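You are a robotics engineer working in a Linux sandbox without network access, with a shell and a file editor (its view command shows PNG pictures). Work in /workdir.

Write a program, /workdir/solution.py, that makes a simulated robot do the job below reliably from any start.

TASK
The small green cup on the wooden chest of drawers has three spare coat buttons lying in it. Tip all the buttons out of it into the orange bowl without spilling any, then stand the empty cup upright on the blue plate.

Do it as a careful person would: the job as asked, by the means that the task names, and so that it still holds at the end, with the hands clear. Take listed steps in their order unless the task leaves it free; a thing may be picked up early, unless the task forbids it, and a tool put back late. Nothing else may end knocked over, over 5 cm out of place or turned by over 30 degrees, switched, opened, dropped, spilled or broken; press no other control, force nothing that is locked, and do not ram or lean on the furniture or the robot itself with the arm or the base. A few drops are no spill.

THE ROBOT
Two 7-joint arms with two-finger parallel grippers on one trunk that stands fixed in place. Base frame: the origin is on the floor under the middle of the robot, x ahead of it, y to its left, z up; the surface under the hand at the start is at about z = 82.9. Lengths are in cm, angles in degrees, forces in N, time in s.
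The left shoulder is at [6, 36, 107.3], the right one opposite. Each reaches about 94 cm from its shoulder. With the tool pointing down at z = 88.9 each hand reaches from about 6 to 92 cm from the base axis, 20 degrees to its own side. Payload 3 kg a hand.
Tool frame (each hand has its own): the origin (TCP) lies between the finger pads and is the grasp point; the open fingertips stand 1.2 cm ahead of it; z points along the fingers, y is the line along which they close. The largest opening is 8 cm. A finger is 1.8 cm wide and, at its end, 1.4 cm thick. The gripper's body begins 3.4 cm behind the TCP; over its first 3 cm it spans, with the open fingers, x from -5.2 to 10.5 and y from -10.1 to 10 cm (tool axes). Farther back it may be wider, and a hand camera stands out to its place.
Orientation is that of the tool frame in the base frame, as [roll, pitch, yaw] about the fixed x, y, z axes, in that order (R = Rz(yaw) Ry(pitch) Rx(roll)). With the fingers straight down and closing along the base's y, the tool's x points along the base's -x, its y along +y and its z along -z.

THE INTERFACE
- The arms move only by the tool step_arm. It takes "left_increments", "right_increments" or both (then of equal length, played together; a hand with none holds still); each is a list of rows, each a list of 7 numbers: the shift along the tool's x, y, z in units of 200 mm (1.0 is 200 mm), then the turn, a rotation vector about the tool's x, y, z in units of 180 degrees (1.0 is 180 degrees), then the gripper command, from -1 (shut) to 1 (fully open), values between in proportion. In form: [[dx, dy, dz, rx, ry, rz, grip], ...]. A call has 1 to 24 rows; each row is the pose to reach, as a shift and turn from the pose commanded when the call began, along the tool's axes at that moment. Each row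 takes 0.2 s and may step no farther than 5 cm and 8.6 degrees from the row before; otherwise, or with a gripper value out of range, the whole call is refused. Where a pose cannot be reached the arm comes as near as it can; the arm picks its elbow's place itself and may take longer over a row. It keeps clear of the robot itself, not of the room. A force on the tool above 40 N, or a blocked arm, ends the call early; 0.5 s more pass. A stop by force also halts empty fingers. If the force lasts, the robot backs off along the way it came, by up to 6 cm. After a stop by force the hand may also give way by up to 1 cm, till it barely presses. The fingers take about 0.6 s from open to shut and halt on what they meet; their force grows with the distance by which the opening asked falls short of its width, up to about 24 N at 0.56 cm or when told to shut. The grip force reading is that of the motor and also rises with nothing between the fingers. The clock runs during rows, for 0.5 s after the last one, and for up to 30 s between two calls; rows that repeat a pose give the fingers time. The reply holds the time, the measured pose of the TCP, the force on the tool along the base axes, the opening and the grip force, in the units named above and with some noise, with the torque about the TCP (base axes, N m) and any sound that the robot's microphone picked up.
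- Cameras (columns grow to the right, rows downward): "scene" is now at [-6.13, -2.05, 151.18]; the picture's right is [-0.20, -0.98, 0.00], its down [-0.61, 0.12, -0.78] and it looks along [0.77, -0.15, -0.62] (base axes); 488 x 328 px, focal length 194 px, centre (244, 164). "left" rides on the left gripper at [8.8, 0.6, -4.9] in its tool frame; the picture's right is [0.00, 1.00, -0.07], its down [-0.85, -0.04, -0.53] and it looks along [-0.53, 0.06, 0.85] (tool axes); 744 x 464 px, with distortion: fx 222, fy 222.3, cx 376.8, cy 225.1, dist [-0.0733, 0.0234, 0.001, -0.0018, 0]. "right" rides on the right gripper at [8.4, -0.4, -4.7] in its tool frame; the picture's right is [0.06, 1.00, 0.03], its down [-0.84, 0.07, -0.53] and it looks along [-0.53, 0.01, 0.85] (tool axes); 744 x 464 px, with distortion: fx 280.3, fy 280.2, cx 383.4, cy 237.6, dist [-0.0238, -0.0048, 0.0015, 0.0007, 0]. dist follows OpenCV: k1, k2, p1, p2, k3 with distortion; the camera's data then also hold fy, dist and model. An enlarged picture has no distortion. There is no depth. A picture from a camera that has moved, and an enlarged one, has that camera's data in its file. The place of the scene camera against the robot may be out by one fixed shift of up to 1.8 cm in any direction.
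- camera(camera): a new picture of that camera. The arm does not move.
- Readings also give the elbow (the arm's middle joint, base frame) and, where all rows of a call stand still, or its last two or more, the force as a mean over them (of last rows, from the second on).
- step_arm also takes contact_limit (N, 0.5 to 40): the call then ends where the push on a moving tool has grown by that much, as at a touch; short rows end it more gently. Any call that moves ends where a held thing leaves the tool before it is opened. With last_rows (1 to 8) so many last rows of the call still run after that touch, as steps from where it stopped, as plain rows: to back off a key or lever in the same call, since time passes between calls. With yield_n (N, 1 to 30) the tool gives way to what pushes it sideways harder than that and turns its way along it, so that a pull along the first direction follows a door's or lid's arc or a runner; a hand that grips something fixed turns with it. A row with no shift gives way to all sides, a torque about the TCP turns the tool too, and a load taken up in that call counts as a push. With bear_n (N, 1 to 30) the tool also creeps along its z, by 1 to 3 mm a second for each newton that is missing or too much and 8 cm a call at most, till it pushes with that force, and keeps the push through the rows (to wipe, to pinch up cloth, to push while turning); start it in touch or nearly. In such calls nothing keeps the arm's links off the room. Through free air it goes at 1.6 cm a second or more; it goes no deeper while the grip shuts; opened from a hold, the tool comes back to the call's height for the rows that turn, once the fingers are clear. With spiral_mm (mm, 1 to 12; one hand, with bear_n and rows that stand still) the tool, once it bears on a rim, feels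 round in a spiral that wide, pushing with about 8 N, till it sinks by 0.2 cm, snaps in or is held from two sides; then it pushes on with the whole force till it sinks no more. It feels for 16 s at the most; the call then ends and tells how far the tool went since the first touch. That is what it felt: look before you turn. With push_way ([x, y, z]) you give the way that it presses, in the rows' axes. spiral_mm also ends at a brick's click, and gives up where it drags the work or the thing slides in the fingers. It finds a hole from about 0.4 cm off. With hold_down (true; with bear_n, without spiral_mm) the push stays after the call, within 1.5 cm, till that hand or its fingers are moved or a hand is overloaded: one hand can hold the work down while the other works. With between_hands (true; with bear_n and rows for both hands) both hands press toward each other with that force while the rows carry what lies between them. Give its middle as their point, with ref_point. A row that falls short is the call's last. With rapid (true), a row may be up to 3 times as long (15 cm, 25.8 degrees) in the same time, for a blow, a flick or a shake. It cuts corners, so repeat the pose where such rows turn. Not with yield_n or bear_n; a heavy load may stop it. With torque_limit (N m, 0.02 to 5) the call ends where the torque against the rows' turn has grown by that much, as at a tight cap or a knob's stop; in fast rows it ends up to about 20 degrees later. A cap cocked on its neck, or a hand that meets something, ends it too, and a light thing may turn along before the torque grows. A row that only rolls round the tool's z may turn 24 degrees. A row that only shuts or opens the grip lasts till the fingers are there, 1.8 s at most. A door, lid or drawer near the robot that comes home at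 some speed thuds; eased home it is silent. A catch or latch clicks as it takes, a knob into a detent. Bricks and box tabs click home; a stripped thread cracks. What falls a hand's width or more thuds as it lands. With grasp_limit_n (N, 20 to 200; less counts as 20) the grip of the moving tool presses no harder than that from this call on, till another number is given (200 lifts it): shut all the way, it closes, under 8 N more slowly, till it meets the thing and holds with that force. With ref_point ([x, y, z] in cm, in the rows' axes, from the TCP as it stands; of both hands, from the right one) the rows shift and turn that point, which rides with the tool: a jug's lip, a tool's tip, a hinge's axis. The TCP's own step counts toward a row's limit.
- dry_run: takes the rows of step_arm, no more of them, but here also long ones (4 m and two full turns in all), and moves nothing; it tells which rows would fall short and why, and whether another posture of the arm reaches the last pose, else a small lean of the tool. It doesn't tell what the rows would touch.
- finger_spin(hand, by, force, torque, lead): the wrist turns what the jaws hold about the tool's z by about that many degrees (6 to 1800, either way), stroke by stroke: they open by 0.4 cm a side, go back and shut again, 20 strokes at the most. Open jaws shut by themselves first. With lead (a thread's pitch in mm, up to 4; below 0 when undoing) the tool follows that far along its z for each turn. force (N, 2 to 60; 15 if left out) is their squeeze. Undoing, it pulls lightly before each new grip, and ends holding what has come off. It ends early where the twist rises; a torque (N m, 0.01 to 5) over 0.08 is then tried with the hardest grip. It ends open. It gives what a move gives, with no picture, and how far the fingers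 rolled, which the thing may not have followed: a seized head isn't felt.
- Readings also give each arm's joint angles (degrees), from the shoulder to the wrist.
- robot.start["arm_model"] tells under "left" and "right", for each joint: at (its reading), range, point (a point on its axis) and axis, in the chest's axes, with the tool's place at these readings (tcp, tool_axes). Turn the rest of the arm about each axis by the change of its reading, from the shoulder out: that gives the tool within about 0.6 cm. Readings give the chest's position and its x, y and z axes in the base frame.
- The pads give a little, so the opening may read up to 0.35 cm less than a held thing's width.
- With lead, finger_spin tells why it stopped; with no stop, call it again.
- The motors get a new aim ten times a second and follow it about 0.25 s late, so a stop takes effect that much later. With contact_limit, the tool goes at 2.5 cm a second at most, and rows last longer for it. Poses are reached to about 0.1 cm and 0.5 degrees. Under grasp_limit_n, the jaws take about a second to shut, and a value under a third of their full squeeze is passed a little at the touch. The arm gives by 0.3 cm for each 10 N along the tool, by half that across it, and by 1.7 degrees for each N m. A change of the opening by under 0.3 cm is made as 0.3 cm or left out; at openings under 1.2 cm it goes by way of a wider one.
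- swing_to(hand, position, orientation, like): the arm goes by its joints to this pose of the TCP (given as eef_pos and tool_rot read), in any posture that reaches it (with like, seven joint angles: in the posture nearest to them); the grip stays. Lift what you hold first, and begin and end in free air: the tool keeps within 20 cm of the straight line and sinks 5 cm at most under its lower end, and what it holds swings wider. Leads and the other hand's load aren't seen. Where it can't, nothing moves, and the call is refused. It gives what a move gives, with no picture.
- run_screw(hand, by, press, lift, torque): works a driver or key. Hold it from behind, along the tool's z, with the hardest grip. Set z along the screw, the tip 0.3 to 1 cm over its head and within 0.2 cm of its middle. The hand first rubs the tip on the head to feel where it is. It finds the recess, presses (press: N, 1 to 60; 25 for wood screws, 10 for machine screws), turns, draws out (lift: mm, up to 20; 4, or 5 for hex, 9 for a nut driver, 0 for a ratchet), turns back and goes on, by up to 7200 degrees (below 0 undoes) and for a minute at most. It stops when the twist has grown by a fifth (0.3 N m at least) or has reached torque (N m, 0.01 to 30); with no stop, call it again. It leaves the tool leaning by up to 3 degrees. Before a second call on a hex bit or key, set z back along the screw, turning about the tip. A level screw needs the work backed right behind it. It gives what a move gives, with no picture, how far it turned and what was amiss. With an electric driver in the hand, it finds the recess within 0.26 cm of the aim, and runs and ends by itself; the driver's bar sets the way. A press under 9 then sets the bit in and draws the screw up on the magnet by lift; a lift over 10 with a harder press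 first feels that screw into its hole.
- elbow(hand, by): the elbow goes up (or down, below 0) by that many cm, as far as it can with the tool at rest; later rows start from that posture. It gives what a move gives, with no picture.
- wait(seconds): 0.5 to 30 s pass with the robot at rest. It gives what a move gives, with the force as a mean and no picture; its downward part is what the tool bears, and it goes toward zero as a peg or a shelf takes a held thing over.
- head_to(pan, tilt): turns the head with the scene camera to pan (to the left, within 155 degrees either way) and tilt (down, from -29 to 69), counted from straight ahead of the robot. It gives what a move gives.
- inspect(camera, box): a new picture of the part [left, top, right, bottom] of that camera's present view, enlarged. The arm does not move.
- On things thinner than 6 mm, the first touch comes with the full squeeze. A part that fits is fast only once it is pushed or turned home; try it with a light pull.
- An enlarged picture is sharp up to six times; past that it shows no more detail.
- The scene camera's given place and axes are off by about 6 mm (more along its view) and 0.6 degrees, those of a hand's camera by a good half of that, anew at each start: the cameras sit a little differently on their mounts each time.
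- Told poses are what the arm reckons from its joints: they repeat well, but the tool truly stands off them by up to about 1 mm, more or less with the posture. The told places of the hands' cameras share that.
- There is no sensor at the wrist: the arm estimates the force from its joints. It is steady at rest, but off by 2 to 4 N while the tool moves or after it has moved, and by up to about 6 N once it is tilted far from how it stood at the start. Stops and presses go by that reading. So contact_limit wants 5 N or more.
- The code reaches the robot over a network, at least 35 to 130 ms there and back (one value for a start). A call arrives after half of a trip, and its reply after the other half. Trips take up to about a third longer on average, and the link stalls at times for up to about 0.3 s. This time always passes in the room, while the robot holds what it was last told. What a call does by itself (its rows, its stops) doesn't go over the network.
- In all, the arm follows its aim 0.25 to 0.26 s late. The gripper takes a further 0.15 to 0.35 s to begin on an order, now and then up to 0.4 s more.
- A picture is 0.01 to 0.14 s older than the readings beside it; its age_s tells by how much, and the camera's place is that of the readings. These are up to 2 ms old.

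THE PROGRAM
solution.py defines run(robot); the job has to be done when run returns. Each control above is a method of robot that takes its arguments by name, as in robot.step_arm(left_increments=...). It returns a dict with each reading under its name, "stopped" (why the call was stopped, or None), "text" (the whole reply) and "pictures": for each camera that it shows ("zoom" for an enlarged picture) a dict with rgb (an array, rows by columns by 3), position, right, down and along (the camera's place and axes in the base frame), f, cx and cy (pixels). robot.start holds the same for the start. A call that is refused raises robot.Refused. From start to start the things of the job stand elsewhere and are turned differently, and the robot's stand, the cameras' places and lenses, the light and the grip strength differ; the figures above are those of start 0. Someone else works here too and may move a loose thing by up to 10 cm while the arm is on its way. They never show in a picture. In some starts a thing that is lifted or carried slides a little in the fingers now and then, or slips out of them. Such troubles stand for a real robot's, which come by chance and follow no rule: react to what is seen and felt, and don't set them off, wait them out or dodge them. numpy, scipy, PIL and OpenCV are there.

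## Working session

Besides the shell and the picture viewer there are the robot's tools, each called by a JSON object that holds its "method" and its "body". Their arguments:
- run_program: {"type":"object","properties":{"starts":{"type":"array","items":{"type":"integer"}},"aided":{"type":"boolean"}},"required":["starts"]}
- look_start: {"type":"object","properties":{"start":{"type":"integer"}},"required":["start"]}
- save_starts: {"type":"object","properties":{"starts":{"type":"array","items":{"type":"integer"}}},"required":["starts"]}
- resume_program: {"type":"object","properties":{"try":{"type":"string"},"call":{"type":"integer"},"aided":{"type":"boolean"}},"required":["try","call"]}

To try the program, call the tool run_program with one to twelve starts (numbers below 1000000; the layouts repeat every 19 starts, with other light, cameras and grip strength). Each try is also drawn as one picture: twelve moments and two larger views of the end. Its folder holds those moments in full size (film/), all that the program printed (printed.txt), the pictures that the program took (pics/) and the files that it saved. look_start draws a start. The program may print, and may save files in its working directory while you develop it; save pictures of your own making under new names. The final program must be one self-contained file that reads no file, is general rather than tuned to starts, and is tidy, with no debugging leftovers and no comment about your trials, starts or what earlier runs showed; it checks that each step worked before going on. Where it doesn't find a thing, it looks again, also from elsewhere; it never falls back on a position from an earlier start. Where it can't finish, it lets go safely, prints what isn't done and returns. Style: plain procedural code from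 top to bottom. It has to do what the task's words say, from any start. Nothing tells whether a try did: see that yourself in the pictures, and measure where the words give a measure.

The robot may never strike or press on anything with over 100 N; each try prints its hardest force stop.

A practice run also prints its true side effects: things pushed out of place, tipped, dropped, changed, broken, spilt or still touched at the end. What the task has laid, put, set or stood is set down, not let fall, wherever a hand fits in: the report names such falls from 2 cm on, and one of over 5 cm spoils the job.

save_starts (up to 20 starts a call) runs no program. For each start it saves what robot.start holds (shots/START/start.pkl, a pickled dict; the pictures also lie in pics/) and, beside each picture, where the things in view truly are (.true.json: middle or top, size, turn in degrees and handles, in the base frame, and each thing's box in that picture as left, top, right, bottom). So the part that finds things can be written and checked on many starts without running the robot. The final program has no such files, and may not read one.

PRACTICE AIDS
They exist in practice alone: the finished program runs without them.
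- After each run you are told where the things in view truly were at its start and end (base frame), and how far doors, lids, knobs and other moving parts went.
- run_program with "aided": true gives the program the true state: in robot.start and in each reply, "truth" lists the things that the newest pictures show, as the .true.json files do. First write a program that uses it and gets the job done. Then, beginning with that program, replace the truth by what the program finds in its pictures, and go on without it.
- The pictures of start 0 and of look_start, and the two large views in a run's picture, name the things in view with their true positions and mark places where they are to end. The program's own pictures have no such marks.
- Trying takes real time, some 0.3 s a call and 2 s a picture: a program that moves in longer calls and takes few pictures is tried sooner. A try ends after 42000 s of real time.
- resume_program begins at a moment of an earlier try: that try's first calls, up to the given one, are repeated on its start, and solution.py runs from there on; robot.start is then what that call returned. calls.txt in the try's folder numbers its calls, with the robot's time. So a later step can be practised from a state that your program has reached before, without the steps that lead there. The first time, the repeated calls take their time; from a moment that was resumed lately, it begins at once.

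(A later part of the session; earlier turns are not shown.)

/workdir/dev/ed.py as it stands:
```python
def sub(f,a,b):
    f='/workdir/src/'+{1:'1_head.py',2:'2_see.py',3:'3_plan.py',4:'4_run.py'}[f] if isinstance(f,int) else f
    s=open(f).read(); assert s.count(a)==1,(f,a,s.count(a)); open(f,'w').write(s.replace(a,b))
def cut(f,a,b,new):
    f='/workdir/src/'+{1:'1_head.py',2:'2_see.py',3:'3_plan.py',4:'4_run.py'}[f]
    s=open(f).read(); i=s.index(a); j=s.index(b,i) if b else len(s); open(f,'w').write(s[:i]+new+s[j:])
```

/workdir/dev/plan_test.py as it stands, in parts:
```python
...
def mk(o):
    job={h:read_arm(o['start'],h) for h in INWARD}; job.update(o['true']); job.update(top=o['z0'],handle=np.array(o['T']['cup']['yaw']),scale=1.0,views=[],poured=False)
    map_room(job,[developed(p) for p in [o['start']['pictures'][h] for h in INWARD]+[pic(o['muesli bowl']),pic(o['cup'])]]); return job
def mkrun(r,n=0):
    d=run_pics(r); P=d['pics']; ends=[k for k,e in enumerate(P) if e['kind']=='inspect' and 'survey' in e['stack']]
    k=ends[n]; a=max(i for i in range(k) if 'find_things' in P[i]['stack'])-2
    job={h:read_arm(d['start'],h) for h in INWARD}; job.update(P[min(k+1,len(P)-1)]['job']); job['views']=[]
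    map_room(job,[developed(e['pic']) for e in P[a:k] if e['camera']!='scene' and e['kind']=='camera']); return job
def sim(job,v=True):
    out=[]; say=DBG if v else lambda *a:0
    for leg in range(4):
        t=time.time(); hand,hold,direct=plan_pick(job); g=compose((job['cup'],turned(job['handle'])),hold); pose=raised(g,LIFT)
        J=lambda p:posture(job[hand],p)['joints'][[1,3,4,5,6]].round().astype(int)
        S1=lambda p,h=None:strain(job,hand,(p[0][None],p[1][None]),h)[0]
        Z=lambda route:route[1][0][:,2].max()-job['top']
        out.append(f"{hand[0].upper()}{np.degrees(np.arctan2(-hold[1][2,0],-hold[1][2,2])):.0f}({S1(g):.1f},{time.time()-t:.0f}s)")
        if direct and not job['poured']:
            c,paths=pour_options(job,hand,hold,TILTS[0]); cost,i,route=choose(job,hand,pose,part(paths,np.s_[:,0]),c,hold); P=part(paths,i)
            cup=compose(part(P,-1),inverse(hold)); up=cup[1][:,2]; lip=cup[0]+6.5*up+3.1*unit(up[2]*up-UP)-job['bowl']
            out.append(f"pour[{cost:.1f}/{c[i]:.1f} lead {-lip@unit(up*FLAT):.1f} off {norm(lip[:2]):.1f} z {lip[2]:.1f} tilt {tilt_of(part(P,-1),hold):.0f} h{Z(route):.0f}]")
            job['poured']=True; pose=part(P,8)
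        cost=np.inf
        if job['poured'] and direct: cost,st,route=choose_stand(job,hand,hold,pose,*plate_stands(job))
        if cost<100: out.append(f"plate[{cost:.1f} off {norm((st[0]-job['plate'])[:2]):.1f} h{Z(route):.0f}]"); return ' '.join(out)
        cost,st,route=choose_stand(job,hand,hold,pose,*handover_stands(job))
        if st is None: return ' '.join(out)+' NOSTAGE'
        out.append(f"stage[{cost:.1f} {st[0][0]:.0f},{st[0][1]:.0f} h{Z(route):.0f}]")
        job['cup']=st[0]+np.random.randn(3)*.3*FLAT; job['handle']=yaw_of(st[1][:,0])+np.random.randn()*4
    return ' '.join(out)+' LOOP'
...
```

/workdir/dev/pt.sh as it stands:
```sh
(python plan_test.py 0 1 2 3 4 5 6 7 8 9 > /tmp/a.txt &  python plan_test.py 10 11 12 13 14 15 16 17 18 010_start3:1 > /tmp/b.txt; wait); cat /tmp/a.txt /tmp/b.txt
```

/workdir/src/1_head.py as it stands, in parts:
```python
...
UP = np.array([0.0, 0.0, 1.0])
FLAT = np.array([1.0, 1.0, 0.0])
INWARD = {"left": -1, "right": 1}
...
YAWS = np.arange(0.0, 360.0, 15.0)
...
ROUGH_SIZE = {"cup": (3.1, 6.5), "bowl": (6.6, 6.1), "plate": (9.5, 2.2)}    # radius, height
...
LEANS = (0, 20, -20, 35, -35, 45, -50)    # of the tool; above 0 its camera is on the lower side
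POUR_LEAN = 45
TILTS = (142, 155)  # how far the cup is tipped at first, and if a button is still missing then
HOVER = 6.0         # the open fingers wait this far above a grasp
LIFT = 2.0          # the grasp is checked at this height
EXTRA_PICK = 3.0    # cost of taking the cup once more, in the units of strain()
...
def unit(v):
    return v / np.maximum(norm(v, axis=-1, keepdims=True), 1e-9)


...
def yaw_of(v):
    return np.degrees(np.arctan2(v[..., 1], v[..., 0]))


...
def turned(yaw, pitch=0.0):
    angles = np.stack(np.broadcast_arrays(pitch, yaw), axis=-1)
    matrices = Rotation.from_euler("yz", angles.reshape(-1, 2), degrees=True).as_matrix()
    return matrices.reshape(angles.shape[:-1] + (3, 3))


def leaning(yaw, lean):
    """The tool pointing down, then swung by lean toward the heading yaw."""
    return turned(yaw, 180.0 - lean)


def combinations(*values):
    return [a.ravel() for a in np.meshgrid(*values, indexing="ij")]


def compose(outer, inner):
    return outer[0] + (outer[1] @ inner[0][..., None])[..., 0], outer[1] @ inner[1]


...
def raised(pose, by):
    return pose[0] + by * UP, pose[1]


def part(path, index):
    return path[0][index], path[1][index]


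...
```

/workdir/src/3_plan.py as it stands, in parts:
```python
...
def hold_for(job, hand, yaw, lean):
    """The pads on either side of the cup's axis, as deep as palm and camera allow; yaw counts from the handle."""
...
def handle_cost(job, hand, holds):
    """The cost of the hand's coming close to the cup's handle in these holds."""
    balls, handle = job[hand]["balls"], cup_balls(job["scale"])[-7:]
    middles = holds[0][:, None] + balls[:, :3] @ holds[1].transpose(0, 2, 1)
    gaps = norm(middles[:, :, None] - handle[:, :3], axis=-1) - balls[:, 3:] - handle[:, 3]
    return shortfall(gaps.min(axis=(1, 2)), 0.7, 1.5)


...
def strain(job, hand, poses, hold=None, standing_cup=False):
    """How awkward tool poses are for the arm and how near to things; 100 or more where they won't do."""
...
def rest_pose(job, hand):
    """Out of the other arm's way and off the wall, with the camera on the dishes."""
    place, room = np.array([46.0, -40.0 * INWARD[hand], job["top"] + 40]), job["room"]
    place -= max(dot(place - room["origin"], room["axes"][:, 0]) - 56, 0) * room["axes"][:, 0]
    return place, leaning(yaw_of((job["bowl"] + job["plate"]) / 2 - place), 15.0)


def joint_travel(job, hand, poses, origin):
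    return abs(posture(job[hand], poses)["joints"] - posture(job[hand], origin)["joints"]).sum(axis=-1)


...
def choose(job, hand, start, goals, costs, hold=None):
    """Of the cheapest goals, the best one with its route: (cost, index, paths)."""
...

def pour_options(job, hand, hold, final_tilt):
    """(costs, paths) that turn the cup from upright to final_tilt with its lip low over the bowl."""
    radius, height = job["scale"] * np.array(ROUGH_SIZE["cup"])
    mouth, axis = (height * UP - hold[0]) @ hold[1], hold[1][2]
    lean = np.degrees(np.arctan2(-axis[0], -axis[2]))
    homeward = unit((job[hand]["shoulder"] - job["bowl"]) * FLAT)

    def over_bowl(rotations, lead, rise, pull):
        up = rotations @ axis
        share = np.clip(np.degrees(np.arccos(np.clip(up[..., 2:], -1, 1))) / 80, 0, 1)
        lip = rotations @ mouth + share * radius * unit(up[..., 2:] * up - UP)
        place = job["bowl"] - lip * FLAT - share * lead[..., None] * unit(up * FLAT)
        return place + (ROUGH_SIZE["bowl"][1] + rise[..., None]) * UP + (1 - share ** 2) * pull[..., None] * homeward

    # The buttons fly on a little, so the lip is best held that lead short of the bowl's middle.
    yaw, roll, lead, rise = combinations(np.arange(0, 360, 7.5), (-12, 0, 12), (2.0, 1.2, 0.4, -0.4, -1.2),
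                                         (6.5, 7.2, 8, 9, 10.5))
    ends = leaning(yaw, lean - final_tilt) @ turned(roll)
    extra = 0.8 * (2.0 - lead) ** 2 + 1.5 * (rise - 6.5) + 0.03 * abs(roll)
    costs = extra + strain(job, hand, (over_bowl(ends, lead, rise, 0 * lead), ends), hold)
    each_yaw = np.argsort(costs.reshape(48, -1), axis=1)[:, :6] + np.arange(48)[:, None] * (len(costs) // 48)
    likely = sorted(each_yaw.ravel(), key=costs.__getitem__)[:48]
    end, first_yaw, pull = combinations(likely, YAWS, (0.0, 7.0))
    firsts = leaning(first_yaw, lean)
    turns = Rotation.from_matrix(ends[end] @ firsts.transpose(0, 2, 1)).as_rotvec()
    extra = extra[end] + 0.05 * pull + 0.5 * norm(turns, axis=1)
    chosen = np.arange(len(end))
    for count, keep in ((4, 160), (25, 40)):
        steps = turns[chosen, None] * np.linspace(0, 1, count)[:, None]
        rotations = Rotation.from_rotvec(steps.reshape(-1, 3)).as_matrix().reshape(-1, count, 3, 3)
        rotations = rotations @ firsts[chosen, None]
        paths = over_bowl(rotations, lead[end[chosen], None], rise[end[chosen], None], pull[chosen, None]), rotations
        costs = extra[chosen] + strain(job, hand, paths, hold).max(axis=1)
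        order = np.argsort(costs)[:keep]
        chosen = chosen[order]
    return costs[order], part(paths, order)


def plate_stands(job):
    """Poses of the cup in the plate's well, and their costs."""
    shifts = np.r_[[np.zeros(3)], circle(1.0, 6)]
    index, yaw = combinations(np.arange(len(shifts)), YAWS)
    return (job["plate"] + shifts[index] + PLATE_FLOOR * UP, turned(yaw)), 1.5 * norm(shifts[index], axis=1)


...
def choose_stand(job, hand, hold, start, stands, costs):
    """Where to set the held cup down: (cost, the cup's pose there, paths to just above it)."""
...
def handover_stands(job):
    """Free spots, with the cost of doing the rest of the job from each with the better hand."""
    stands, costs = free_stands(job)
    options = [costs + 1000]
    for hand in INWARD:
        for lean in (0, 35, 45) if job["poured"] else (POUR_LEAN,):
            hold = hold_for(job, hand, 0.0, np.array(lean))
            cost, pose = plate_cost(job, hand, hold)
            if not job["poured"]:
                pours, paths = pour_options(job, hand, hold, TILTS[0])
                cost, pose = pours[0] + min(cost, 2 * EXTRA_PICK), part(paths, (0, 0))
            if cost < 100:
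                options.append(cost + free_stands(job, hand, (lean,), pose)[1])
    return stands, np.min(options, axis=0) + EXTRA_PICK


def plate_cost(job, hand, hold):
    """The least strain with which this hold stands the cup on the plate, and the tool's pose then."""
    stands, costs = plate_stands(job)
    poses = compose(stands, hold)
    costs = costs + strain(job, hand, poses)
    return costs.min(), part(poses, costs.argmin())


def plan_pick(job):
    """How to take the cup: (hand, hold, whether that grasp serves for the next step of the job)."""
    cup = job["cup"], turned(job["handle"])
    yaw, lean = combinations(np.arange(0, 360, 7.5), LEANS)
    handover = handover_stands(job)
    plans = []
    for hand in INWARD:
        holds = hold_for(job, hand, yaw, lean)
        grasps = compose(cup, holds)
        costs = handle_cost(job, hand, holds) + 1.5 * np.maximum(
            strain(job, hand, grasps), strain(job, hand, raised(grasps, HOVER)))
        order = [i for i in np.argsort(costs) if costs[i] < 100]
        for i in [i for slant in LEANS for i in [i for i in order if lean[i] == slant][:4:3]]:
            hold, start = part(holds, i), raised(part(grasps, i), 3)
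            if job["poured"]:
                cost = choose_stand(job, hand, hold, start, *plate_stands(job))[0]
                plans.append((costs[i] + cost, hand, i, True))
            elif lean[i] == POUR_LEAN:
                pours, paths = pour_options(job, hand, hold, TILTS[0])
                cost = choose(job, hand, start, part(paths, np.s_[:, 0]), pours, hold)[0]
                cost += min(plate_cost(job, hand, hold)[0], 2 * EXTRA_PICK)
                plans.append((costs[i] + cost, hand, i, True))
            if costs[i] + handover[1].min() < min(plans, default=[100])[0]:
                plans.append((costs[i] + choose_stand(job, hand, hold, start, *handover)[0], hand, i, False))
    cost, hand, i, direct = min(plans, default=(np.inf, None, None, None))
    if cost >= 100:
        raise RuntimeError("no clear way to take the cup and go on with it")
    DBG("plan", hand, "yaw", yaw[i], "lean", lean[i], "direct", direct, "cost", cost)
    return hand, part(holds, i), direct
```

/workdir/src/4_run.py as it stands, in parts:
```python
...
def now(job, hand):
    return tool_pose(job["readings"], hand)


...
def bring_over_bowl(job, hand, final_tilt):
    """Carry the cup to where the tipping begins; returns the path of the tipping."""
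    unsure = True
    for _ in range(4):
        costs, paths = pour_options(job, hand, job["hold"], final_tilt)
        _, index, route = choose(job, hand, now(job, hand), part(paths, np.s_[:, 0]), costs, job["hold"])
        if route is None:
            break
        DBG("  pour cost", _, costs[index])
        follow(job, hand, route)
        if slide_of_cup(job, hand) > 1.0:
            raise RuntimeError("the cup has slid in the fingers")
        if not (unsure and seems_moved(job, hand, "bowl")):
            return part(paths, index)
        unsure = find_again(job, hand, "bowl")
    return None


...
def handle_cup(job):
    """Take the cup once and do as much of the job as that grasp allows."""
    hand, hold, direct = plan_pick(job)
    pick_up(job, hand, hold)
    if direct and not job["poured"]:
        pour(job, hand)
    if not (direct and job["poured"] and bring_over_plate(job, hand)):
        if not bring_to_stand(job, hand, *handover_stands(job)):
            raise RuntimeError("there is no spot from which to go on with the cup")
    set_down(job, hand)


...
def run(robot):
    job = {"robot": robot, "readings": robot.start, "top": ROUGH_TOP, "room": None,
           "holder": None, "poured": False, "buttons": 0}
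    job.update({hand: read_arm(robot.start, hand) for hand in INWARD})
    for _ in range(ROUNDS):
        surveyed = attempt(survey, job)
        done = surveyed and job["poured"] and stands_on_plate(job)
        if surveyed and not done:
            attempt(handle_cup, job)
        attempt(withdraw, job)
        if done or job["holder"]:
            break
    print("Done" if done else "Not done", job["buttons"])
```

```bash
cd /workdir/dev && python - <<'E'
from ed import *
cut(3,'def pour_options(','def plate_stands(','''def pour_options(job, hand, hold, final_tilt):
    """(costs, paths) that turn the cup from upright to final_tilt with its lip low over the bowl."""
    radius, height = job["scale"] * np.array(ROUGH_SIZE["cup"])
    mouth, axis = (height * UP - hold[0]) @ hold[1], hold[1][2]
    homeward = unit((job[hand]["shoulder"] - job["bowl"]) * FLAT)

    def over_bowl(rotations, offset, early_offset):
        """The buttons fly on a little, so the lip stays 2 cm short of the bowl's middle."""
        up = rotations @ axis
        tilt = np.degrees(np.arccos(np.clip(up[..., 2:], -1, 1)))
        beyond = radius * unit(up[..., 2:] * up - UP) + 2 * unit(up * FLAT)
        aim = (rotations @ mouth + np.minimum(tilt / 80, 1) * beyond) * FLAT
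        return job["bowl"] - aim + offset + np.clip((100 - tilt) / 60, 0, 1) * early_offset

    short, yaw, roll, rise = combinations((0, 1, 2, 3), np.arange(0, 360, 7.5), (-12, 0, 12), (7, 7.7, 8.4, 9.3, 10.5))
    ends = leaning(yaw, POUR_LEAN - final_tilt) @ turned(roll)
    offsets = np.outer(short, homeward) + np.outer(ROUGH_SIZE["bowl"][1] + rise, UP)
    extra = short ** 2 + 1.5 * (rise - 7) + 0.03 * abs(roll)
    costs = extra + strain(job, hand, (over_bowl(ends, offsets, 0), ends), hold)
    best_of_yaw = costs.reshape(-1, 15).argmin(axis=1) + np.arange(0, len(costs), 15)
    likely = [row[np.argsort(costs[row])[:14]] for row in best_of_yaw.reshape(4, -1)]
    end, first_yaw, pull, lift = combinations(np.ravel(likely), YAWS, (0, 7), (0, 2))
    early_offsets = np.outer(pull, homeward) + np.outer(lift, UP)
    firsts = leaning(first_yaw, POUR_LEAN)
    turns = Rotation.from_matrix(ends[end] @ firsts.transpose(0, 2, 1)).as_rotvec()
    extra = extra[end] + 0.05 * pull + 0.3 * lift + 0.5 * norm(turns, axis=1)
    chosen = np.arange(len(end))
    for shares, keep in (([0.45], 700), ([0, 0.3, 0.6, 0.8], 160), (np.linspace(0, 1, 25), 40)):
        steps = turns[chosen, None] * np.array(shares)[:, None]
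        rotations = Rotation.from_rotvec(steps.reshape(-1, 3)).as_matrix().reshape(len(chosen), -1, 3, 3)
        rotations = rotations @ firsts[chosen, None]
        paths = over_bowl(rotations, offsets[end[chosen], None], early_offsets[chosen, None]), rotations
        costs = extra[chosen] + strain(job, hand, paths, hold).max(axis=1)
        order = np.argsort(costs)[:keep]
        chosen = chosen[order]
    return costs[order], part(paths, order)


''')
cut(3,'def plan_pick(',None,'''def plan_pick(job):
    """How to take the cup: (hand, hold, whether that grasp serves for the next step of the job)."""
    yaw, lean = combinations(np.arange(0, 360, 7.5), LEANS)
    handover = handover_stands(job)
    best = (100, None)
    for hand in INWARD:
        holds = hold_for(job, hand, yaw, lean)
        grasps = compose((job["cup"], turned(job["handle"])), holds)
        costs = handle_cost(job, hand, holds) + 1.5 * np.maximum(
            strain(job, hand, grasps), strain(job, hand, raised(grasps, HOVER)))
        order = np.argsort(costs + 0.001 * joint_travel(job, hand, grasps, rest_pose(job, hand)))
        sectors = np.c_[lean, yaw // np.where(lean == POUR_LEAN, 45, 180)]
        for i in order[np.sort(np.unique(sectors[order], axis=0, return_index=True)[1])]:
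            hold, start, plans = part(holds, i), raised(part(grasps, i), LIFT), [best]
            if costs[i] > best[0] - 1.5:
                break
            if job["poured"]:
                cost = choose_stand(job, hand, hold, start, *plate_stands(job))[0]
                plans.append((costs[i] + cost, (hand, hold, True)))
            elif lean[i] == POUR_LEAN:
                cost = choose_pour(job, hand, hold, start, TILTS[0])[0]
                cost += min(plate_cost(job, hand, hold)[0], 2 * EXTRA_PICK)
                plans.append((costs[i] + cost, (hand, hold, True)))
            if costs[i] + handover[1].min() < min(plan[0] for plan in plans) - 1.5:
                cost = choose_stand(job, hand, hold, start, *handover)[0]
                plans.append((costs[i] + cost, (hand, hold, False)))
            best = min(plans, key=lambda plan: plan[0])
    if best[1] is None:
        raise RuntimeError("no clear way to take the cup and go on with it")
    DBG("plan", best[1][0], "yaw", yaw_of(best[1][1][1][:, 1]) - 90, "lean", np.degrees(np.arcsin(-best[1][1][1][2, 0])), "direct", best[1][2], "cost", best[0])
    return best[1]


''')
sub(3,'def plate_stands(','''def choose_pour(job, hand, hold, start, final_tilt):
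    """(cost, path of the tipping, paths to where it begins)."""
    costs, paths = pour_options(job, hand, hold, final_tilt)
    cost, index, route = choose(job, hand, start, part(paths, np.s_[:, 0]), costs, hold)
    return cost, None if index is None else part(paths, index), route


def plate_stands(''')
sub(3,'np.min(options, axis=0) + EXTRA_PICK','np.min(options, axis=0) + EXTRA_PICK * (1 + job["handovers"])')
sub(4,'''        costs, paths = pour_options(job, hand, job["hold"], final_tilt)
        _, index, route = choose(job, hand, now(job, hand), part(paths, np.s_[:, 0]), costs, job["hold"])
''','''        _, path, route = choose_pour(job, hand, job["hold"], now(job, hand), final_tilt)
''')
sub(4,'_, costs[index])','_)')
sub(4,'return part(paths, index)','return path')
sub(4,'''from which to go on with the cup")
''','''from which to go on with the cup")
        job["handovers"] += 1
''')
sub(4,'"buttons": 0}','"buttons": 0, "handovers": 0}')
s=open('plan_test.py').read().replace("poured=False)","poured=False,handovers=0)").replace("job['views']=[]","job['views']=[]; job['handovers']=1").replace("        job['cup']=st[0]+","        job['handovers']+=1; job['cup']=st[0]+")
open('plan_test.py','w').write(s)
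E
bash pt.sh
```

```text
0 R45(0.0,2s) pour[4.0/3.7 lead 2.0 off 2.0 z 11.4 tilt 142 h14] plate[5.4 off 1.0 h14]
1 R45(0.0,4s) pour[5.1/4.2 lead 2.0 off 2.0 z 11.2 tilt 142 h16] plate[2.6 off 0.0 h15]
2 R45(0.0,1s) pour[4.3/4.1 lead 2.0 off 2.0 z 11.7 tilt 142 h14] plate[3.0 off 1.0 h14]
3 L20(0.0,1s) stage[10.3 72,16 h8] R45(0.0,2s) pour[7.8/4.0 lead 2.0 off 2.0 z 11.2 tilt 142 h17] plate[3.7 off 1.0 h16]
4 L45(1.3,2s) pour[4.4/4.1 lead 2.0 off 2.0 z 11.1 tilt 142 h16] stage[6.8 85,-3 h16] R-50(0.0,0s) plate[1.3 off 0.0 h11]
5 R45(0.4,2s) pour[4.6/3.7 lead 2.0 off 2.0 z 11.6 tilt 142 h15] plate[4.4 off 1.0 h14]
6 R45(0.0,4s) pour[4.4/3.7 lead 2.0 off 2.0 z 11.8 tilt 142 h14] plate[3.9 off 1.0 h15]
7 L-20(0.0,2s) stage[10.5 68,23 h8] R45(0.2,2s) pour[4.4/3.8 lead 2.0 off 2.0 z 11.5 tilt 142 h14] plate[4.2 off 1.0 h14]
8 L20(0.0,2s) stage[11.0 78,-3 h11] R45(0.4,3s) pour[4.2/4.0 lead 2.0 off 2.0 z 11.2 tilt 142 h16] plate[3.3 off 1.0 h16]
9 L20(0.2,2s) stage[11.1 86,11 h8] L45(0.0,2s) pour[4.5/3.9 lead 2.0 off 2.0 z 11.5 tilt 142 h16] plate[4.4 off 1.0 h16]
10 R45(0.0,1s) pour[4.2/3.5 lead 2.0 off 2.0 z 11.5 tilt 142 h14] plate[4.0 off 1.0 h14]
11 R45(0.0,1s) pour[11.2/10.6 lead 0.1 off 0.7 z 10.9 tilt 142 h14] plate[4.6 off 1.0 h14]
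12 R45(0.0,2s) pour[6.2/5.7 lead 1.3 off 1.4 z 11.1 tilt 142 h16] plate[4.2 off 1.0 h15]
13 L45(0.1,1s) pour[3.9/3.7 lead 2.0 off 2.0 z 11.7 tilt 142 h14] stage[6.5 67,-16 h17] R-50(0.0,2s) plate[1.0 off 0.0 h11]
14 R45(0.0,2s) pour[4.0/3.7 lead 2.0 off 2.0 z 11.5 tilt 142 h14] plate[4.1 off 1.0 h14]
15 L0(0.1,1s) stage[10.1 71,19 h8] R45(0.0,1s) pour[3.7/3.6 lead 2.0 off 2.0 z 11.6 tilt 142 h14] plate[4.3 off 1.0 h14]
16 L-20(0.1,4s) stage[12.8 72,-2 h14] R45(0.0,3s) pour[4.7/4.2 lead 2.0 off 2.0 z 11.2 tilt 142 h16] plate[3.9 off 1.0 h15]
17 L-35(0.0,1s) stage[11.0 83,26 h9] L45(0.2,1s) pour[4.4/4.2 lead 2.0 off 2.0 z 11.2 tilt 142 h16] plate[2.9 off 1.0 h15]
18 L0(0.0,2s) stage[10.8 74,15 h8] R45(0.0,2s) pour[3.9/3.7 lead 2.0 off 2.0 z 11.3 tilt 142 h14] plate[5.3 off 1.0 h15]
010_start3:1 R45(0.0,3s) pour[4.2/4.0 lead 2.0 off 2.0 z 11.2 tilt 142 h16] plate[3.8 off 1.0 h16]
```

```bash
cd /workdir && cat build.sh && cat src/1_head.py && cat src/2_see.py
```

```text
#!/bin/bash
cd /workdir
if [ "$1" = final ]; then cat src/*.py | grep -vE '^\s*(DBG|NOTE|TRUTH)\(' > solution.py; else cat src/*.py dev/dbg.py > solution.py; fi
python -m py_compile solution.py && wc -l solution.py
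"""Tip the buttons out of the green cup into the orange bowl, then stand the cup on the blue plate.

The hand cameras find the things and map what else stands on the chest. The cup is held by its
body. Where one grasp cannot serve for all of the job, the cup is stood on a free spot and taken
again. Lengths are in cm and angles in degrees. A pose is a pair (place, rotation matrix), a path
is such a pair of arrays, and a hold is the pose of the tool in the cup's frame, which has its
origin in the foot, z toward the mouth and x toward the handle.
"""
import cv2
import numpy as np
from numpy.linalg import norm
from scipy import ndimage
from scipy.optimize import least_squares
from scipy.spatial import ConvexHull
from scipy.spatial.transform import Rotation, Slerp

UP = np.array([0.0, 0.0, 1.0])
FLAT = np.array([1.0, 1.0, 0.0])
INWARD = {"left": -1, "right": 1}
OTHER = {"left": "right", "right": "left"}
OPEN, SHUT = 1.0, -1.0
YAWS = np.arange(0.0, 360.0, 15.0)

ROUGH_TOP = 83.0    # first guess at the height of the chest's top, which is then measured
ROUGH_SIZE = {"cup": (3.1, 6.5), "bowl": (6.6, 6.1), "plate": (9.5, 2.2)}    # radius, height
PLATE_FLOOR = 0.8
BUTTON_RADIUS = 1.2
BUTTONS = 3
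ROUNDS = 9

LEANS = (0, 20, -20, 35, -35, 45, -50)    # of the tool; above 0 its camera is on the lower side
POUR_LEAN = 45
TILTS = (142, 155)  # how far the cup is tipped at first, and if a button is still missing then
HOVER = 6.0         # the open fingers wait this far above a grasp
LIFT = 2.0          # the grasp is checked at this height
EXTRA_PICK = 3.0    # cost of taking the cup once more, in the units of strain()


# ---------------------------------------------------------------- geometry

def unit(v):
    return v / np.maximum(norm(v, axis=-1, keepdims=True), 1e-9)


def dot(a, b):
    return np.sum(a * b, axis=-1)


def spin(axis, angle, v):
    """Turn v about an axis that is square to it."""
    t = np.radians(angle)[..., None]
    return np.cos(t) * v + np.sin(t) * np.cross(axis, v)


def heading(yaw):
    return spin(UP, yaw, np.array([1.0, 0.0, 0.0]))


def yaw_of(v):
    return np.degrees(np.arctan2(v[..., 1], v[..., 0]))


def angle_about(axis, a, b):
    return np.degrees(np.arctan2(dot(np.cross(a, b), axis), dot(a, b)))


def turned(yaw, pitch=0.0):
    angles = np.stack(np.broadcast_arrays(pitch, yaw), axis=-1)
    matrices = Rotation.from_euler("yz", angles.reshape(-1, 2), degrees=True).as_matrix()
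    return matrices.reshape(angles.shape[:-1] + (3, 3))


def leaning(yaw, lean):
    """The tool pointing down, then swung by lean toward the heading yaw."""
    return turned(yaw, 180.0 - lean)


def combinations(*values):
    return [a.ravel() for a in np.meshgrid(*values, indexing="ij")]


def compose(outer, inner):
    return outer[0] + (outer[1] @ inner[0][..., None])[..., 0], outer[1] @ inner[1]


def inverse(pose):
    return -pose[1].T @ pose[0], pose[1].T


def raised(pose, by):
    return pose[0] + by * UP, pose[1]


def part(path, index):
    return path[0][index], path[1][index]


def line(a, b, count=12, long_way=False):
    """The straight path from pose a to pose b, turning about one fixed axis."""
    t = np.linspace(0, 1, count)[:, None]
    turn = Rotation.from_matrix(b[1] @ a[1].T).as_rotvec()
    if long_way:
        turn = turn - 2 * np.pi * unit(turn)
    return a[0] + t * (b[0] - a[0]), Rotation.from_rotvec(t * turn).as_matrix() @ a[1]


def circle(radius, count=60):
    return radius * heading(np.linspace(0, 360, count, endpoint=False))


# ---------------------------------------------------------------- the arms

def tool_pose(readings, hand):
    rotation = Rotation.from_euler("xyz", readings[hand + "_tool_rot"], degrees=True)
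    return np.array(readings[hand + "_eef_pos"]), rotation.as_matrix()


def read_arm(start, hand):
    """Link lengths, joint ranges, the camera's mount and balls (x, y, z, radius) round the hand."""
    model, camera = start["arm_model"][hand], start["pictures"][hand]
    points, axes = np.array(model["point"]), np.array(model["axis"])
    upper, crank, fore = norm(points[[1, 2, 4]] - points[3], axis=1)
    lens = compose(inverse(tool_pose(start, hand)), (camera["position"], camera_axes(camera)))
    balls = [(x, y, -4.6, 1.2) for x in (-0.9, 0.9) for y in np.linspace(-9, 9, 13)]
    balls += [(0, y, z, r) for y in np.linspace(-7.4, 7.4, 7) for z, r in ((-7, 2.7), (-9.5, 3.1))]
    balls += [(-4.6, y, z, 0.8) for y in (-1.7, 0, 1.7) for z in (-5, -6.6, -8.2)]
    balls += [(0, s * y, z, 1.1) for s in (-1, 1) for y, z in ((4.7, 0.3), (5.3, -1.3), (6, -2.8))]
    balls += [(0, -6.5, -12.5, 3), (0, 6.5, -12.5, 3), (5, 0, -8.7, 1.3)]
    balls += [(0, 0, z, 4.8) for z in (-13.5, -19, -24.3)]
    balls += [(*(lens[0] - 1.9 * lens[1][:, 2]), 2.2)]
    return {"inward": INWARD[hand], "shoulder": points[0] + start["chest position"],
            "upper": upper, "upper_skew": np.degrees(np.arcsin(crank / upper)),
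            "fore": fore, "fore_skew": np.degrees(np.arcsin(crank / fore)),
            "offset": norm(np.cross(points[6] - points[5], axes[6])),
            "length": abs(dot(model["tcp"] - points[5], axes[6])),
            "range": np.array(model["range"]), "lens": lens, "balls": np.array(balls)}


def posture(arm, pose):
    """Joint angles and wrist geometry that give these tool poses with the elbow up."""
    z, a, b = pose[1][..., 2], arm["upper"], arm["fore"]
    behind = pose[0] - arm["length"] * z - arm["shoulder"]
    wrist = aim = behind - 0.5 * arm["offset"] * unit(behind)
    for _ in range(12):
        wrist = wrist + 0.6 * (aim - wrist)
        span, out = norm(wrist, axis=-1), unit(wrist * FLAT)
        d, rise = np.clip(span, 15, a + b - 0.3), np.arcsin(wrist[..., 2] / span)
        pitch = rise - np.arccos((b * b + d * d - a * a) / (2 * b * d)) - np.radians(arm["fore_skew"])
        fore = np.cos(pitch)[..., None] * out + np.sin(pitch)[..., None] * UP
        onward = behind - wrist + b * fore
        aside = unit(onward - dot(onward, z)[..., None] * z)
        aim = behind - arm["offset"] * aside
    hinge, side = np.cross(aside, z), arm["inward"]
    lift = np.degrees(rise + np.arccos((a * a + d * d - b * b) / (2 * a * d))) + arm["upper_skew"]
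    lowest = arm["range"][6].mean() - 180
    roll = (side * angle_about(z, hinge, pose[1][..., 1]) - lowest) % 360 + lowest
    joints = np.stack([side * yaw_of(out), 90 - lift, 0 * lift, lift - np.degrees(pitch),
                       side * angle_about(fore, np.cross(UP, out), hinge),
                       angle_about(hinge, fore, z), roll], axis=-1)
    slack = np.where(norm(aim - wrist, axis=-1) < 0.3, a + b - span, 0.0)
    return {"joints": joints, "slack": slack, "wrist": wrist + arm["shoulder"],
            "fore": fore, "bulge": side * hinge}


def pose_at(arm, joints):
    """The inverse of posture()."""
    q, side = joints.T, arm["inward"]
    across = heading(side * q[0] + 90)
    fore = spin(across, q[1] + q[3], UP)
    wrist = (arm["shoulder"] + arm["upper"] * spin(across, q[1] + arm["upper_skew"], UP)
             + arm["fore"] * spin(across, q[1] + q[3] - arm["fore_skew"], UP))
    hinge = spin(fore, side * q[4], across)
    z = spin(hinge, q[5], fore)
    y = spin(z, side * q[6], hinge)
    place = wrist + arm["offset"] * np.cross(z, hinge) + arm["length"] * z
    return place, np.stack([np.cross(y, z), y, z], axis=-1)


# ---------------------------------------------------------------- pictures

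def camera_axes(picture):
    return np.stack([picture["right"], picture["down"], picture["along"]], axis=1)


def lens_of(picture):
    matrix = [[picture["f"], 0, picture["cx"] - 0.5],
              [0, picture.get("fy", picture["f"]), picture["cy"] - 0.5], [0, 0, 1]]
    return np.array(matrix), np.array(picture.get("dist", np.zeros(5)), float)


def project(picture, points):
    matrix, (k1, k2, p1, p2, k3) = lens_of(picture)
    local = (points - picture["position"]) @ camera_axes(picture)
    slope = local[..., :2] / np.maximum(local[..., 2:], 1e-3)
    x, y = np.moveaxis(np.clip(slope, -2, 2), -1, 0)
    rr = np.minimum(x * x + y * y, 3.5)
    skew = np.stack([2 * p1 * x * y + p2 * (rr + 2 * x * x), 2 * p2 * x * y + p1 * (rr + 2 * y * y)], -1)
    bent = slope * (1 + rr * (k1 + rr * (k2 + rr * k3)))[..., None] + skew
    return bent * matrix.diagonal()[:2] + matrix[:2, 2]


def sample(picture, image, points):
    """The image's values where these points appear, and whether they are in view."""
    u, v = np.moveaxis(np.round(project(picture, points)).astype(int), -1, 0)
    rows, columns = image.shape[:2]
    seen = (u >= 0) & (u < columns) & (v >= 0) & (v < rows)
    return image[np.clip(v, 0, rows - 1), np.clip(u, 0, columns - 1)], seen


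def shows(picture, mask, points):
    return np.logical_and(*sample(picture, mask, points))


def on_level(picture, slope, z):
    ray = camera_axes(picture) @ [*slope, 1.0]
    return picture["position"] + ray * (z - picture["position"][2]) / min(ray[2], -1e-3)


def developed(picture, white=None):
    """Add white-balanced log colours: red over green, green over blue, the blue's level, the cup's hue."""
    if white is None:
        pixels = picture["rgb"][::3, ::3].reshape(-1, 3).astype(float)
        pixels = pixels[pixels.max(axis=1) < 250]
        palest = pixels[pixels.min(axis=1) >= np.percentile(pixels.min(axis=1), 80)]
        white = np.median(unit(palest), axis=0) * np.sqrt(3)
    smooth = cv2.GaussianBlur(picture["rgb"].astype(np.float32), (0, 0), 0.8)
    r, g, b = np.moveaxis(np.log(smooth / white + 6), -1, 0)
    return dict(picture, white=white, red=r - g, yellow=g - b, light=b, green=g - b - 2 * abs(r - g + 0.03))


def take(job, camera):
    return dict(developed(job["robot"].camera(camera=camera)["pictures"][camera]), camera=camera)


def enlarge(job, picture, middle, radius):
    """An enlarged picture of a ball in the camera's present view; the same picture if that is no gain."""
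    corners = middle + radius * np.stack(combinations(*[(-0.8, 0.8)] * 3), axis=1)
    pixels = np.clip(project(picture, corners), 0, picture["rgb"].shape[1::-1]).astype(int)
    low, high = pixels.min(axis=0), pixels.max(axis=0)
    if min(high - low) < 12 or high[1] - low[1] > 0.6 * len(picture["rgb"]):
        return picture
    reply = job["robot"].inspect(camera=picture["camera"], box=low.tolist() + high.tolist())
    return dict(developed(reply["pictures"]["zoom"], picture["white"]), camera=picture["camera"])


# ---------------------------------------------------------------- finding the things

def find_dish(picture, name, near, within):
    """The bowl or plate by its round rim: (share of the rim that shows, place of the foot)."""
    radius, height = ROUGH_SIZE[name]
    warmth = picture["red"] + picture["yellow"]
    if name == "plate":
        inside, outside = warmth < -0.3, warmth > -0.3
    else:
        inside = (abs(warmth) < 0.4) & (picture["light"] > np.percentile(picture["light"], 15) + 0.3)
        orange = np.exp(picture["light"]) * np.expm1(warmth) * (picture["red"] > 0.1)
        outside = ndimage.maximum_filter((warmth > 0.45) & (orange > 12), 3)
    steps = np.arange(-within, within, 0.3)
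    pad = int(radius / 0.3) + 4
    steps = np.r_[steps[0] + 0.3 * np.arange(-pad, 0), steps, steps[-1] + 0.3 * np.arange(1, pad + 1)]
    grid = near + np.stack(np.meshgrid(steps, steps, [height], indexing="ij"), axis=-1)[:, :, 0]
    inside, outside = shows(picture, inside, grid), shows(picture, outside, grid)

    def shifted(mask, by):
        i, j = pad + np.round(by[:2] / 0.3).astype(int)
        return mask[i:i - 2 * pad, j:j - 2 * pad]

    share = np.mean([shifted(inside, (radius - 1.5) * way) & shifted(inside, (radius - 0.7) * way)
                     & (shifted(outside, (radius + 0.2) * way) | shifted(outside, (radius + 0.6) * way))
                     for way in circle(1.0, 48)], axis=0)
    peak = np.unravel_index(ndimage.gaussian_filter(share, 1.0).argmax(), share.shape)
    return share[peak], grid[pad:, pad:][peak] - height * UP


def cup_rings(scale):
    radius, height = ROUGH_SIZE["cup"]
    return scale * np.concatenate([circle(radius - 0.3), circle(radius) + 0.3 * UP,
                                   circle(radius) + height * UP])


def green_outlines(picture):
    for level in (0.15, 0.3, 0.45, 0.6):
        mask = cv2.morphologyEx((picture["green"] > level).astype(np.uint8), cv2.MORPH_CLOSE, np.ones((3, 3)))
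        for contour in cv2.findContours(mask, cv2.RETR_LIST, cv2.CHAIN_APPROX_NONE)[0]:
            if cv2.contourArea(contour, oriented=True) < -60:
                yield contour[:, 0]


def slopes_of(picture, outline):
    """Ray slopes of an outline, without the stretches along the picture's border."""
    inner = ((outline > 1) & (outline < np.array(picture["rgb"].shape[1::-1]) - 2)).all(axis=1)
    pixels = outline[inner][::1 + len(outline) // 250] if inner.any() else outline
    return cv2.undistortPoints(pixels[:, None].astype(float), *lens_of(picture))[:, 0]


def encloses(picture, outline, point):
    return cv2.pointPolygonTest(cv2.convexHull(outline), project(picture, point).tolist(), False) > 0


def misfit(picture, slopes, points, mount=np.zeros(6)):
    """How far rays pass outside the silhouette of these points, given an error of the camera's mount."""
    local = (points - picture["position"]) @ camera_axes(picture) - mount[:3]
    local = local @ Rotation.from_rotvec(mount[3:], degrees=True).as_matrix()
    edges = ConvexHull(local[:, :2] / np.maximum(local[:, 2:], 1.0)).equations
    return (slopes @ edges[:, :2].T + edges[:, 2]).max(axis=1) * local[:, 2].mean()


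def softened(errors, scale):
    """Residuals that weigh like a few measurements and give little weight to the handle or glints."""
    return np.sign(errors) * np.sqrt(np.log1p((errors / scale) ** 2) * 20 / len(errors))


def fit_outline(picture, outline, points_for, count):
    """Lay the silhouette of points_for(x) on an outline, with x small: (share of its edge that is met, x)."""
    slopes, x = slopes_of(picture, outline), np.zeros(count)
    for softness in (0.4, 0.12):
        x = least_squares(lambda v: np.r_[softened(misfit(picture, slopes, points_for(v)), softness), v],
                          x, max_nfev=15).x
    pixels = np.clip(project(picture, points_for(x)), -3000, 3000).round().astype(np.int32)
    leeway = 3 + 0.35 * picture["f"] / norm(points_for(x).mean(axis=0) - picture["position"])
    seen, edge = np.zeros((2,) + picture["green"].shape, np.uint8)
    cv2.polylines(seen, [outline], True, 1, int(leeway))
    cv2.polylines(edge, [cv2.convexHull(pixels)], True, 1)
    return (seen & edge).sum() / max(edge.sum(), 1), x


def find_cup(picture, near, within):
    """The standing cup: (share of its edge that shows, place of the foot, slopes of the outline)."""
    radius, height = ROUGH_SIZE["cup"]
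    rings, spread, best = cup_rings(1.0), np.array([2.0, 2.0, 0.25]), (0.0, near, None)
    for outline in green_outlines(picture):
        slopes, foot = slopes_of(picture, outline), near
        if not encloses(picture, outline, near + height / 2 * UP):
            foot = on_level(picture, slopes.mean(axis=0), near[2] + height / 2) - height / 2 * UP
        size = cv2.contourArea(cv2.convexHull(slopes.astype(np.float32)))
        size *= dot(foot - picture["position"], picture["along"]) ** 2 / (np.pi * radius ** 2)
        if norm(foot - near) < within and 0.5 < size < 8:
            share, x = fit_outline(picture, outline, lambda v: rings + foot + spread * v, 3)
            if share > best[0]:
                best = (share, foot + spread * x * FLAT, slopes)
    return best


def sight(picture, name, near, within):
    return find_cup(picture, near, within)[:2] if name == "cup" else find_dish(picture, name, near, within)


def locate(pictures, name, near, within):
    """The place at which the pictures agree best on seeing this thing; None unless two of them do."""
    most, place = 1.05, None
    for _, guess in [sight(picture, name, near, within) for picture in pictures]:
        scores, places = map(np.array, zip(*[sight(picture, name, guess, 6) for picture in pictures]))
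        scores[scores < (0.6 if name == "cup" else 0.4)] = 0
        if scores.sum() > most:
            distances = norm([picture["position"] - guess for picture in pictures], axis=1)
            most, place = scores.sum(), np.average(places, axis=0, weights=(scores / distances) ** 4)
    return place


def fit_cup(views, foot):
    """Foot and scale of the standing cup from all its outlines; the cameras may sit slightly off."""
    spread = np.r_[5, 5, 1.5, 0.02, np.tile([0.2, 0.2, 0.3, 0.25, 0.25, 0.25], 2)]
    guess = np.r_[foot, 1.0, np.zeros(12)]

    def residuals(x, softness):
        value = guess + x * spread
        mounts = {"left": value[4:10], "right": value[10:]}
        points = cup_rings(value[3]) + value[:3]
        return np.concatenate([softened(misfit(picture, slopes, points, mounts[picture["camera"]]), softness)
                               for picture, slopes in views] + [x])

    x = np.zeros(len(guess))
    for softness in (0.3, 0.08):
        x = least_squares(residuals, x, args=(softness,), max_nfev=25).x
    value = guess + x * spread
    return value[:3], value[3]


def find_handle(pictures, foot):
    """The heading at which the handle's outer bow falls on green in all pictures."""
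    yaws = np.arange(0.0, 360.0, 2.0)
    points = foot + cup_balls(1.0)[-6:-1, :3] @ turned(yaws).transpose(0, 2, 1)
    green = [np.clip(sample(picture, picture["green"], points)[0], 0, 0.4) for picture in pictures]
    return yaws[ndimage.gaussian_filter1d(np.mean(green, axis=(0, 2)), 2, mode="wrap").argmax()]


def held_cup_shift(picture, pose, rings, spread):
    """How far the cup in the fingers appears off this pose, along its own axes."""
    def points(x):
        return pose[0] + (rings + spread * x) @ pose[1].T

    fits = [fit_outline(picture, outline, points, 3) for outline in green_outlines(picture)
            if encloses(picture, outline, points(np.zeros(3)).mean(axis=0))]
    DBG("held fit", [(round(share, 2), spread * x) for share, x in fits])
    return spread * max(fits + [(0.4, np.zeros(3))], key=lambda fit: fit[0])[1]


def count_buttons(picture, bowl):
    """Lay button-sized discs over whatever is dark or coloured on the bowl's white floor."""
    steps = np.arange(-6, 6.01, 0.1)
    grid = np.stack(np.meshgrid(steps, steps, [1.2], indexing="ij"), axis=-1)[:, :, 0]
    radius, height = ROUGH_SIZE["bowl"]
    rays = picture["position"] - bowl - grid
    through_rim = grid + rays * (height - 1.2) / rays[..., 2:]
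    colours, seen = sample(picture, np.dstack([picture[k] for k in ("red", "yellow", "light")]), bowl + grid)
    floor = seen & (norm(through_rim[..., :2], axis=-1) < radius - 1) & (norm(grid[..., :2], axis=-1) < 5)
    if not floor.any():
        return 0
    change = colours - np.median(colours[floor], axis=0)
    marked = floor & ((norm(change[..., :2], axis=-1) > 0.3) | (change[..., 2] < -0.7))
    marked = ndimage.binary_opening(marked, iterations=2).astype(np.float32)
    disc = (norm(grid[48:-48, 48:-48, :2], axis=-1) < BUTTON_RADIUS).astype(np.float32)
    fits = cv2.filter2D(marked, -1, disc / disc.sum()) > 0.75
    count = 0
    while True:
        gain = cv2.filter2D(marked, -1, disc / disc.sum()) * fits
        if gain.max() < 0.3:
            return count
        count += 1
        marked[norm(grid - grid.reshape(-1, 3)[gain.argmax()], axis=-1) < BUTTON_RADIUS + 0.15] = 0


# ---------------------------------------------------------------- the map of the chest's top

def remember_view(job, picture):
    """Keep a hand camera's picture with masks of what looks like the top's wood and what is black."""
    around = np.concatenate([job[name] + circle(ROUGH_SIZE[name][0] + gap)
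                             for name in ROUGH_SIZE for gap in (2, 4, 6)])
    colours = np.dstack([picture[k] for k in ("red", "yellow", "light")])
    values, seen = sample(picture, colours, around)
    values = values[seen & (values[:, 0] > 0.15)]
    if len(values) < 30:
        return
    red, yellow, light = usual = np.median(values, axis=0)
    brighter = (colours - usual).sum(axis=-1)
    reddish = picture["red"] > 0.5 * red
    wood = reddish & (picture["light"] < light + 0.6) & (picture["yellow"] < yellow + 0.4) & (brighter > -1)
    wood = cv2.erode(cv2.medianBlur(wood.astype(np.uint8), 3), np.ones((3, 3))) > 0
    job["views"].append(dict(picture, wood=wood, black=~reddish & (brighter < 0.1)))


def any_view_shows(job, kind, points):
    return np.any([shows(view, view[kind], points) for view in job["views"]], axis=0)


def cells(rows, columns):
    return np.stack(np.meshgrid(np.arange(rows), np.arange(columns), [0.0], indexing="ij"), -1)[:, :, 0]


def largest_patch(mask):
    labels, count = ndimage.label(mask)
    if count == 0:
        raise RuntimeError("the top of the chest is not in view")
    return labels == np.bincount(labels[mask]).argmax()


def find_back_edge(job):
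    """The frame of a 1 cm grid on the top whose row 80 lies along the back edge, by the wall."""
    middle = np.append(np.mean([job[name][:2] for name in ROUGH_SIZE], axis=0), job["top"])
    points = middle + cells(121, 121) - [60, 60, 0]
    wood = largest_patch(ndimage.binary_opening(any_view_shows(job, "wood", points), np.ones((3, 3))))
    rim = points[wood & ~ndimage.binary_erosion(wood)] - middle
    yaws = yaw_of(middle) + np.arange(-70, 70, 0.5)
    depths = rim[norm(rim, axis=1) < 55] @ heading(yaws).T
    farthest = np.percentile(depths, 98, axis=0)
    best = (depths > farthest - 1.2).sum(axis=0).argmax()
    axes = turned(yaws[best])
    return middle + axes @ [farthest[best] - 80, -90, 0], axes


def map_room(job, pictures):
    """Space is free where a camera looks through it onto bare wood; the rest may hold something."""
    for picture in pictures:
        remember_view(job, picture)
    origin, axes = find_back_edge(job)
    points = origin + cells(81, 181) @ axes.T
    wood = any_view_shows(job, "wood", points)
    footprints = [(job["cup"], 4.5), (job["cup"] + 5 * heading(job["handle"]), 2.8),
                  (job["bowl"], 8.5), (job["plate"], 11.5)]
    known = np.any([norm((points - foot)[..., :2], axis=-1) < r for foot, r in footprints], axis=0)
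    across = largest_patch((wood | known)[45:78].mean(axis=0) > 0.25)
    overhead = [v for v in job["views"] if dot(v["position"] - origin, axes[:, 0]) > 35] or job["views"]
    wooden, seen = np.moveaxis([sample(v, v["wood"], points[:, across]) for v in overhead], 1, 0)
    solid = ((wooden | known[:, across]) & seen).sum(axis=(0, 2)) > 0.45 * seen.sum(axis=(0, 2))
    solid[60:] = True
    top = ndimage.binary_erosion(np.outer(largest_patch(solid), across))
    top[79:] = False
    covered = top & ~wood & ~known
    free = any_view_shows(job, "wood", points[covered][:, None] + np.arange(33)[:, None] * UP)
    free[:, 30:] = True
    heights = np.zeros(top.shape)
    heights[covered] = (free[:, :-2] & free[:, 1:-1] & free[:, 2:]).argmax(axis=1)
    heights[-1, 0] = 1
    black = ndimage.binary_closing(covered & any_view_shows(job, "black", points), np.ones((3, 3)))
    depth = ndimage.distance_transform_edt(black)
    job["room"] = {"origin": origin, "axes": axes, "heights": heights,
                   "distance": ndimage.distance_transform_edt(np.arange(45) >= heights[..., None]) - 0.7,
                   "spots": points[::3, ::3][ndimage.distance_transform_edt(top)[::3, ::3] > 7],
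                   "lamp": points.reshape(-1, 3)[depth.argmax()] if depth.max() > 6.5 else None}
```

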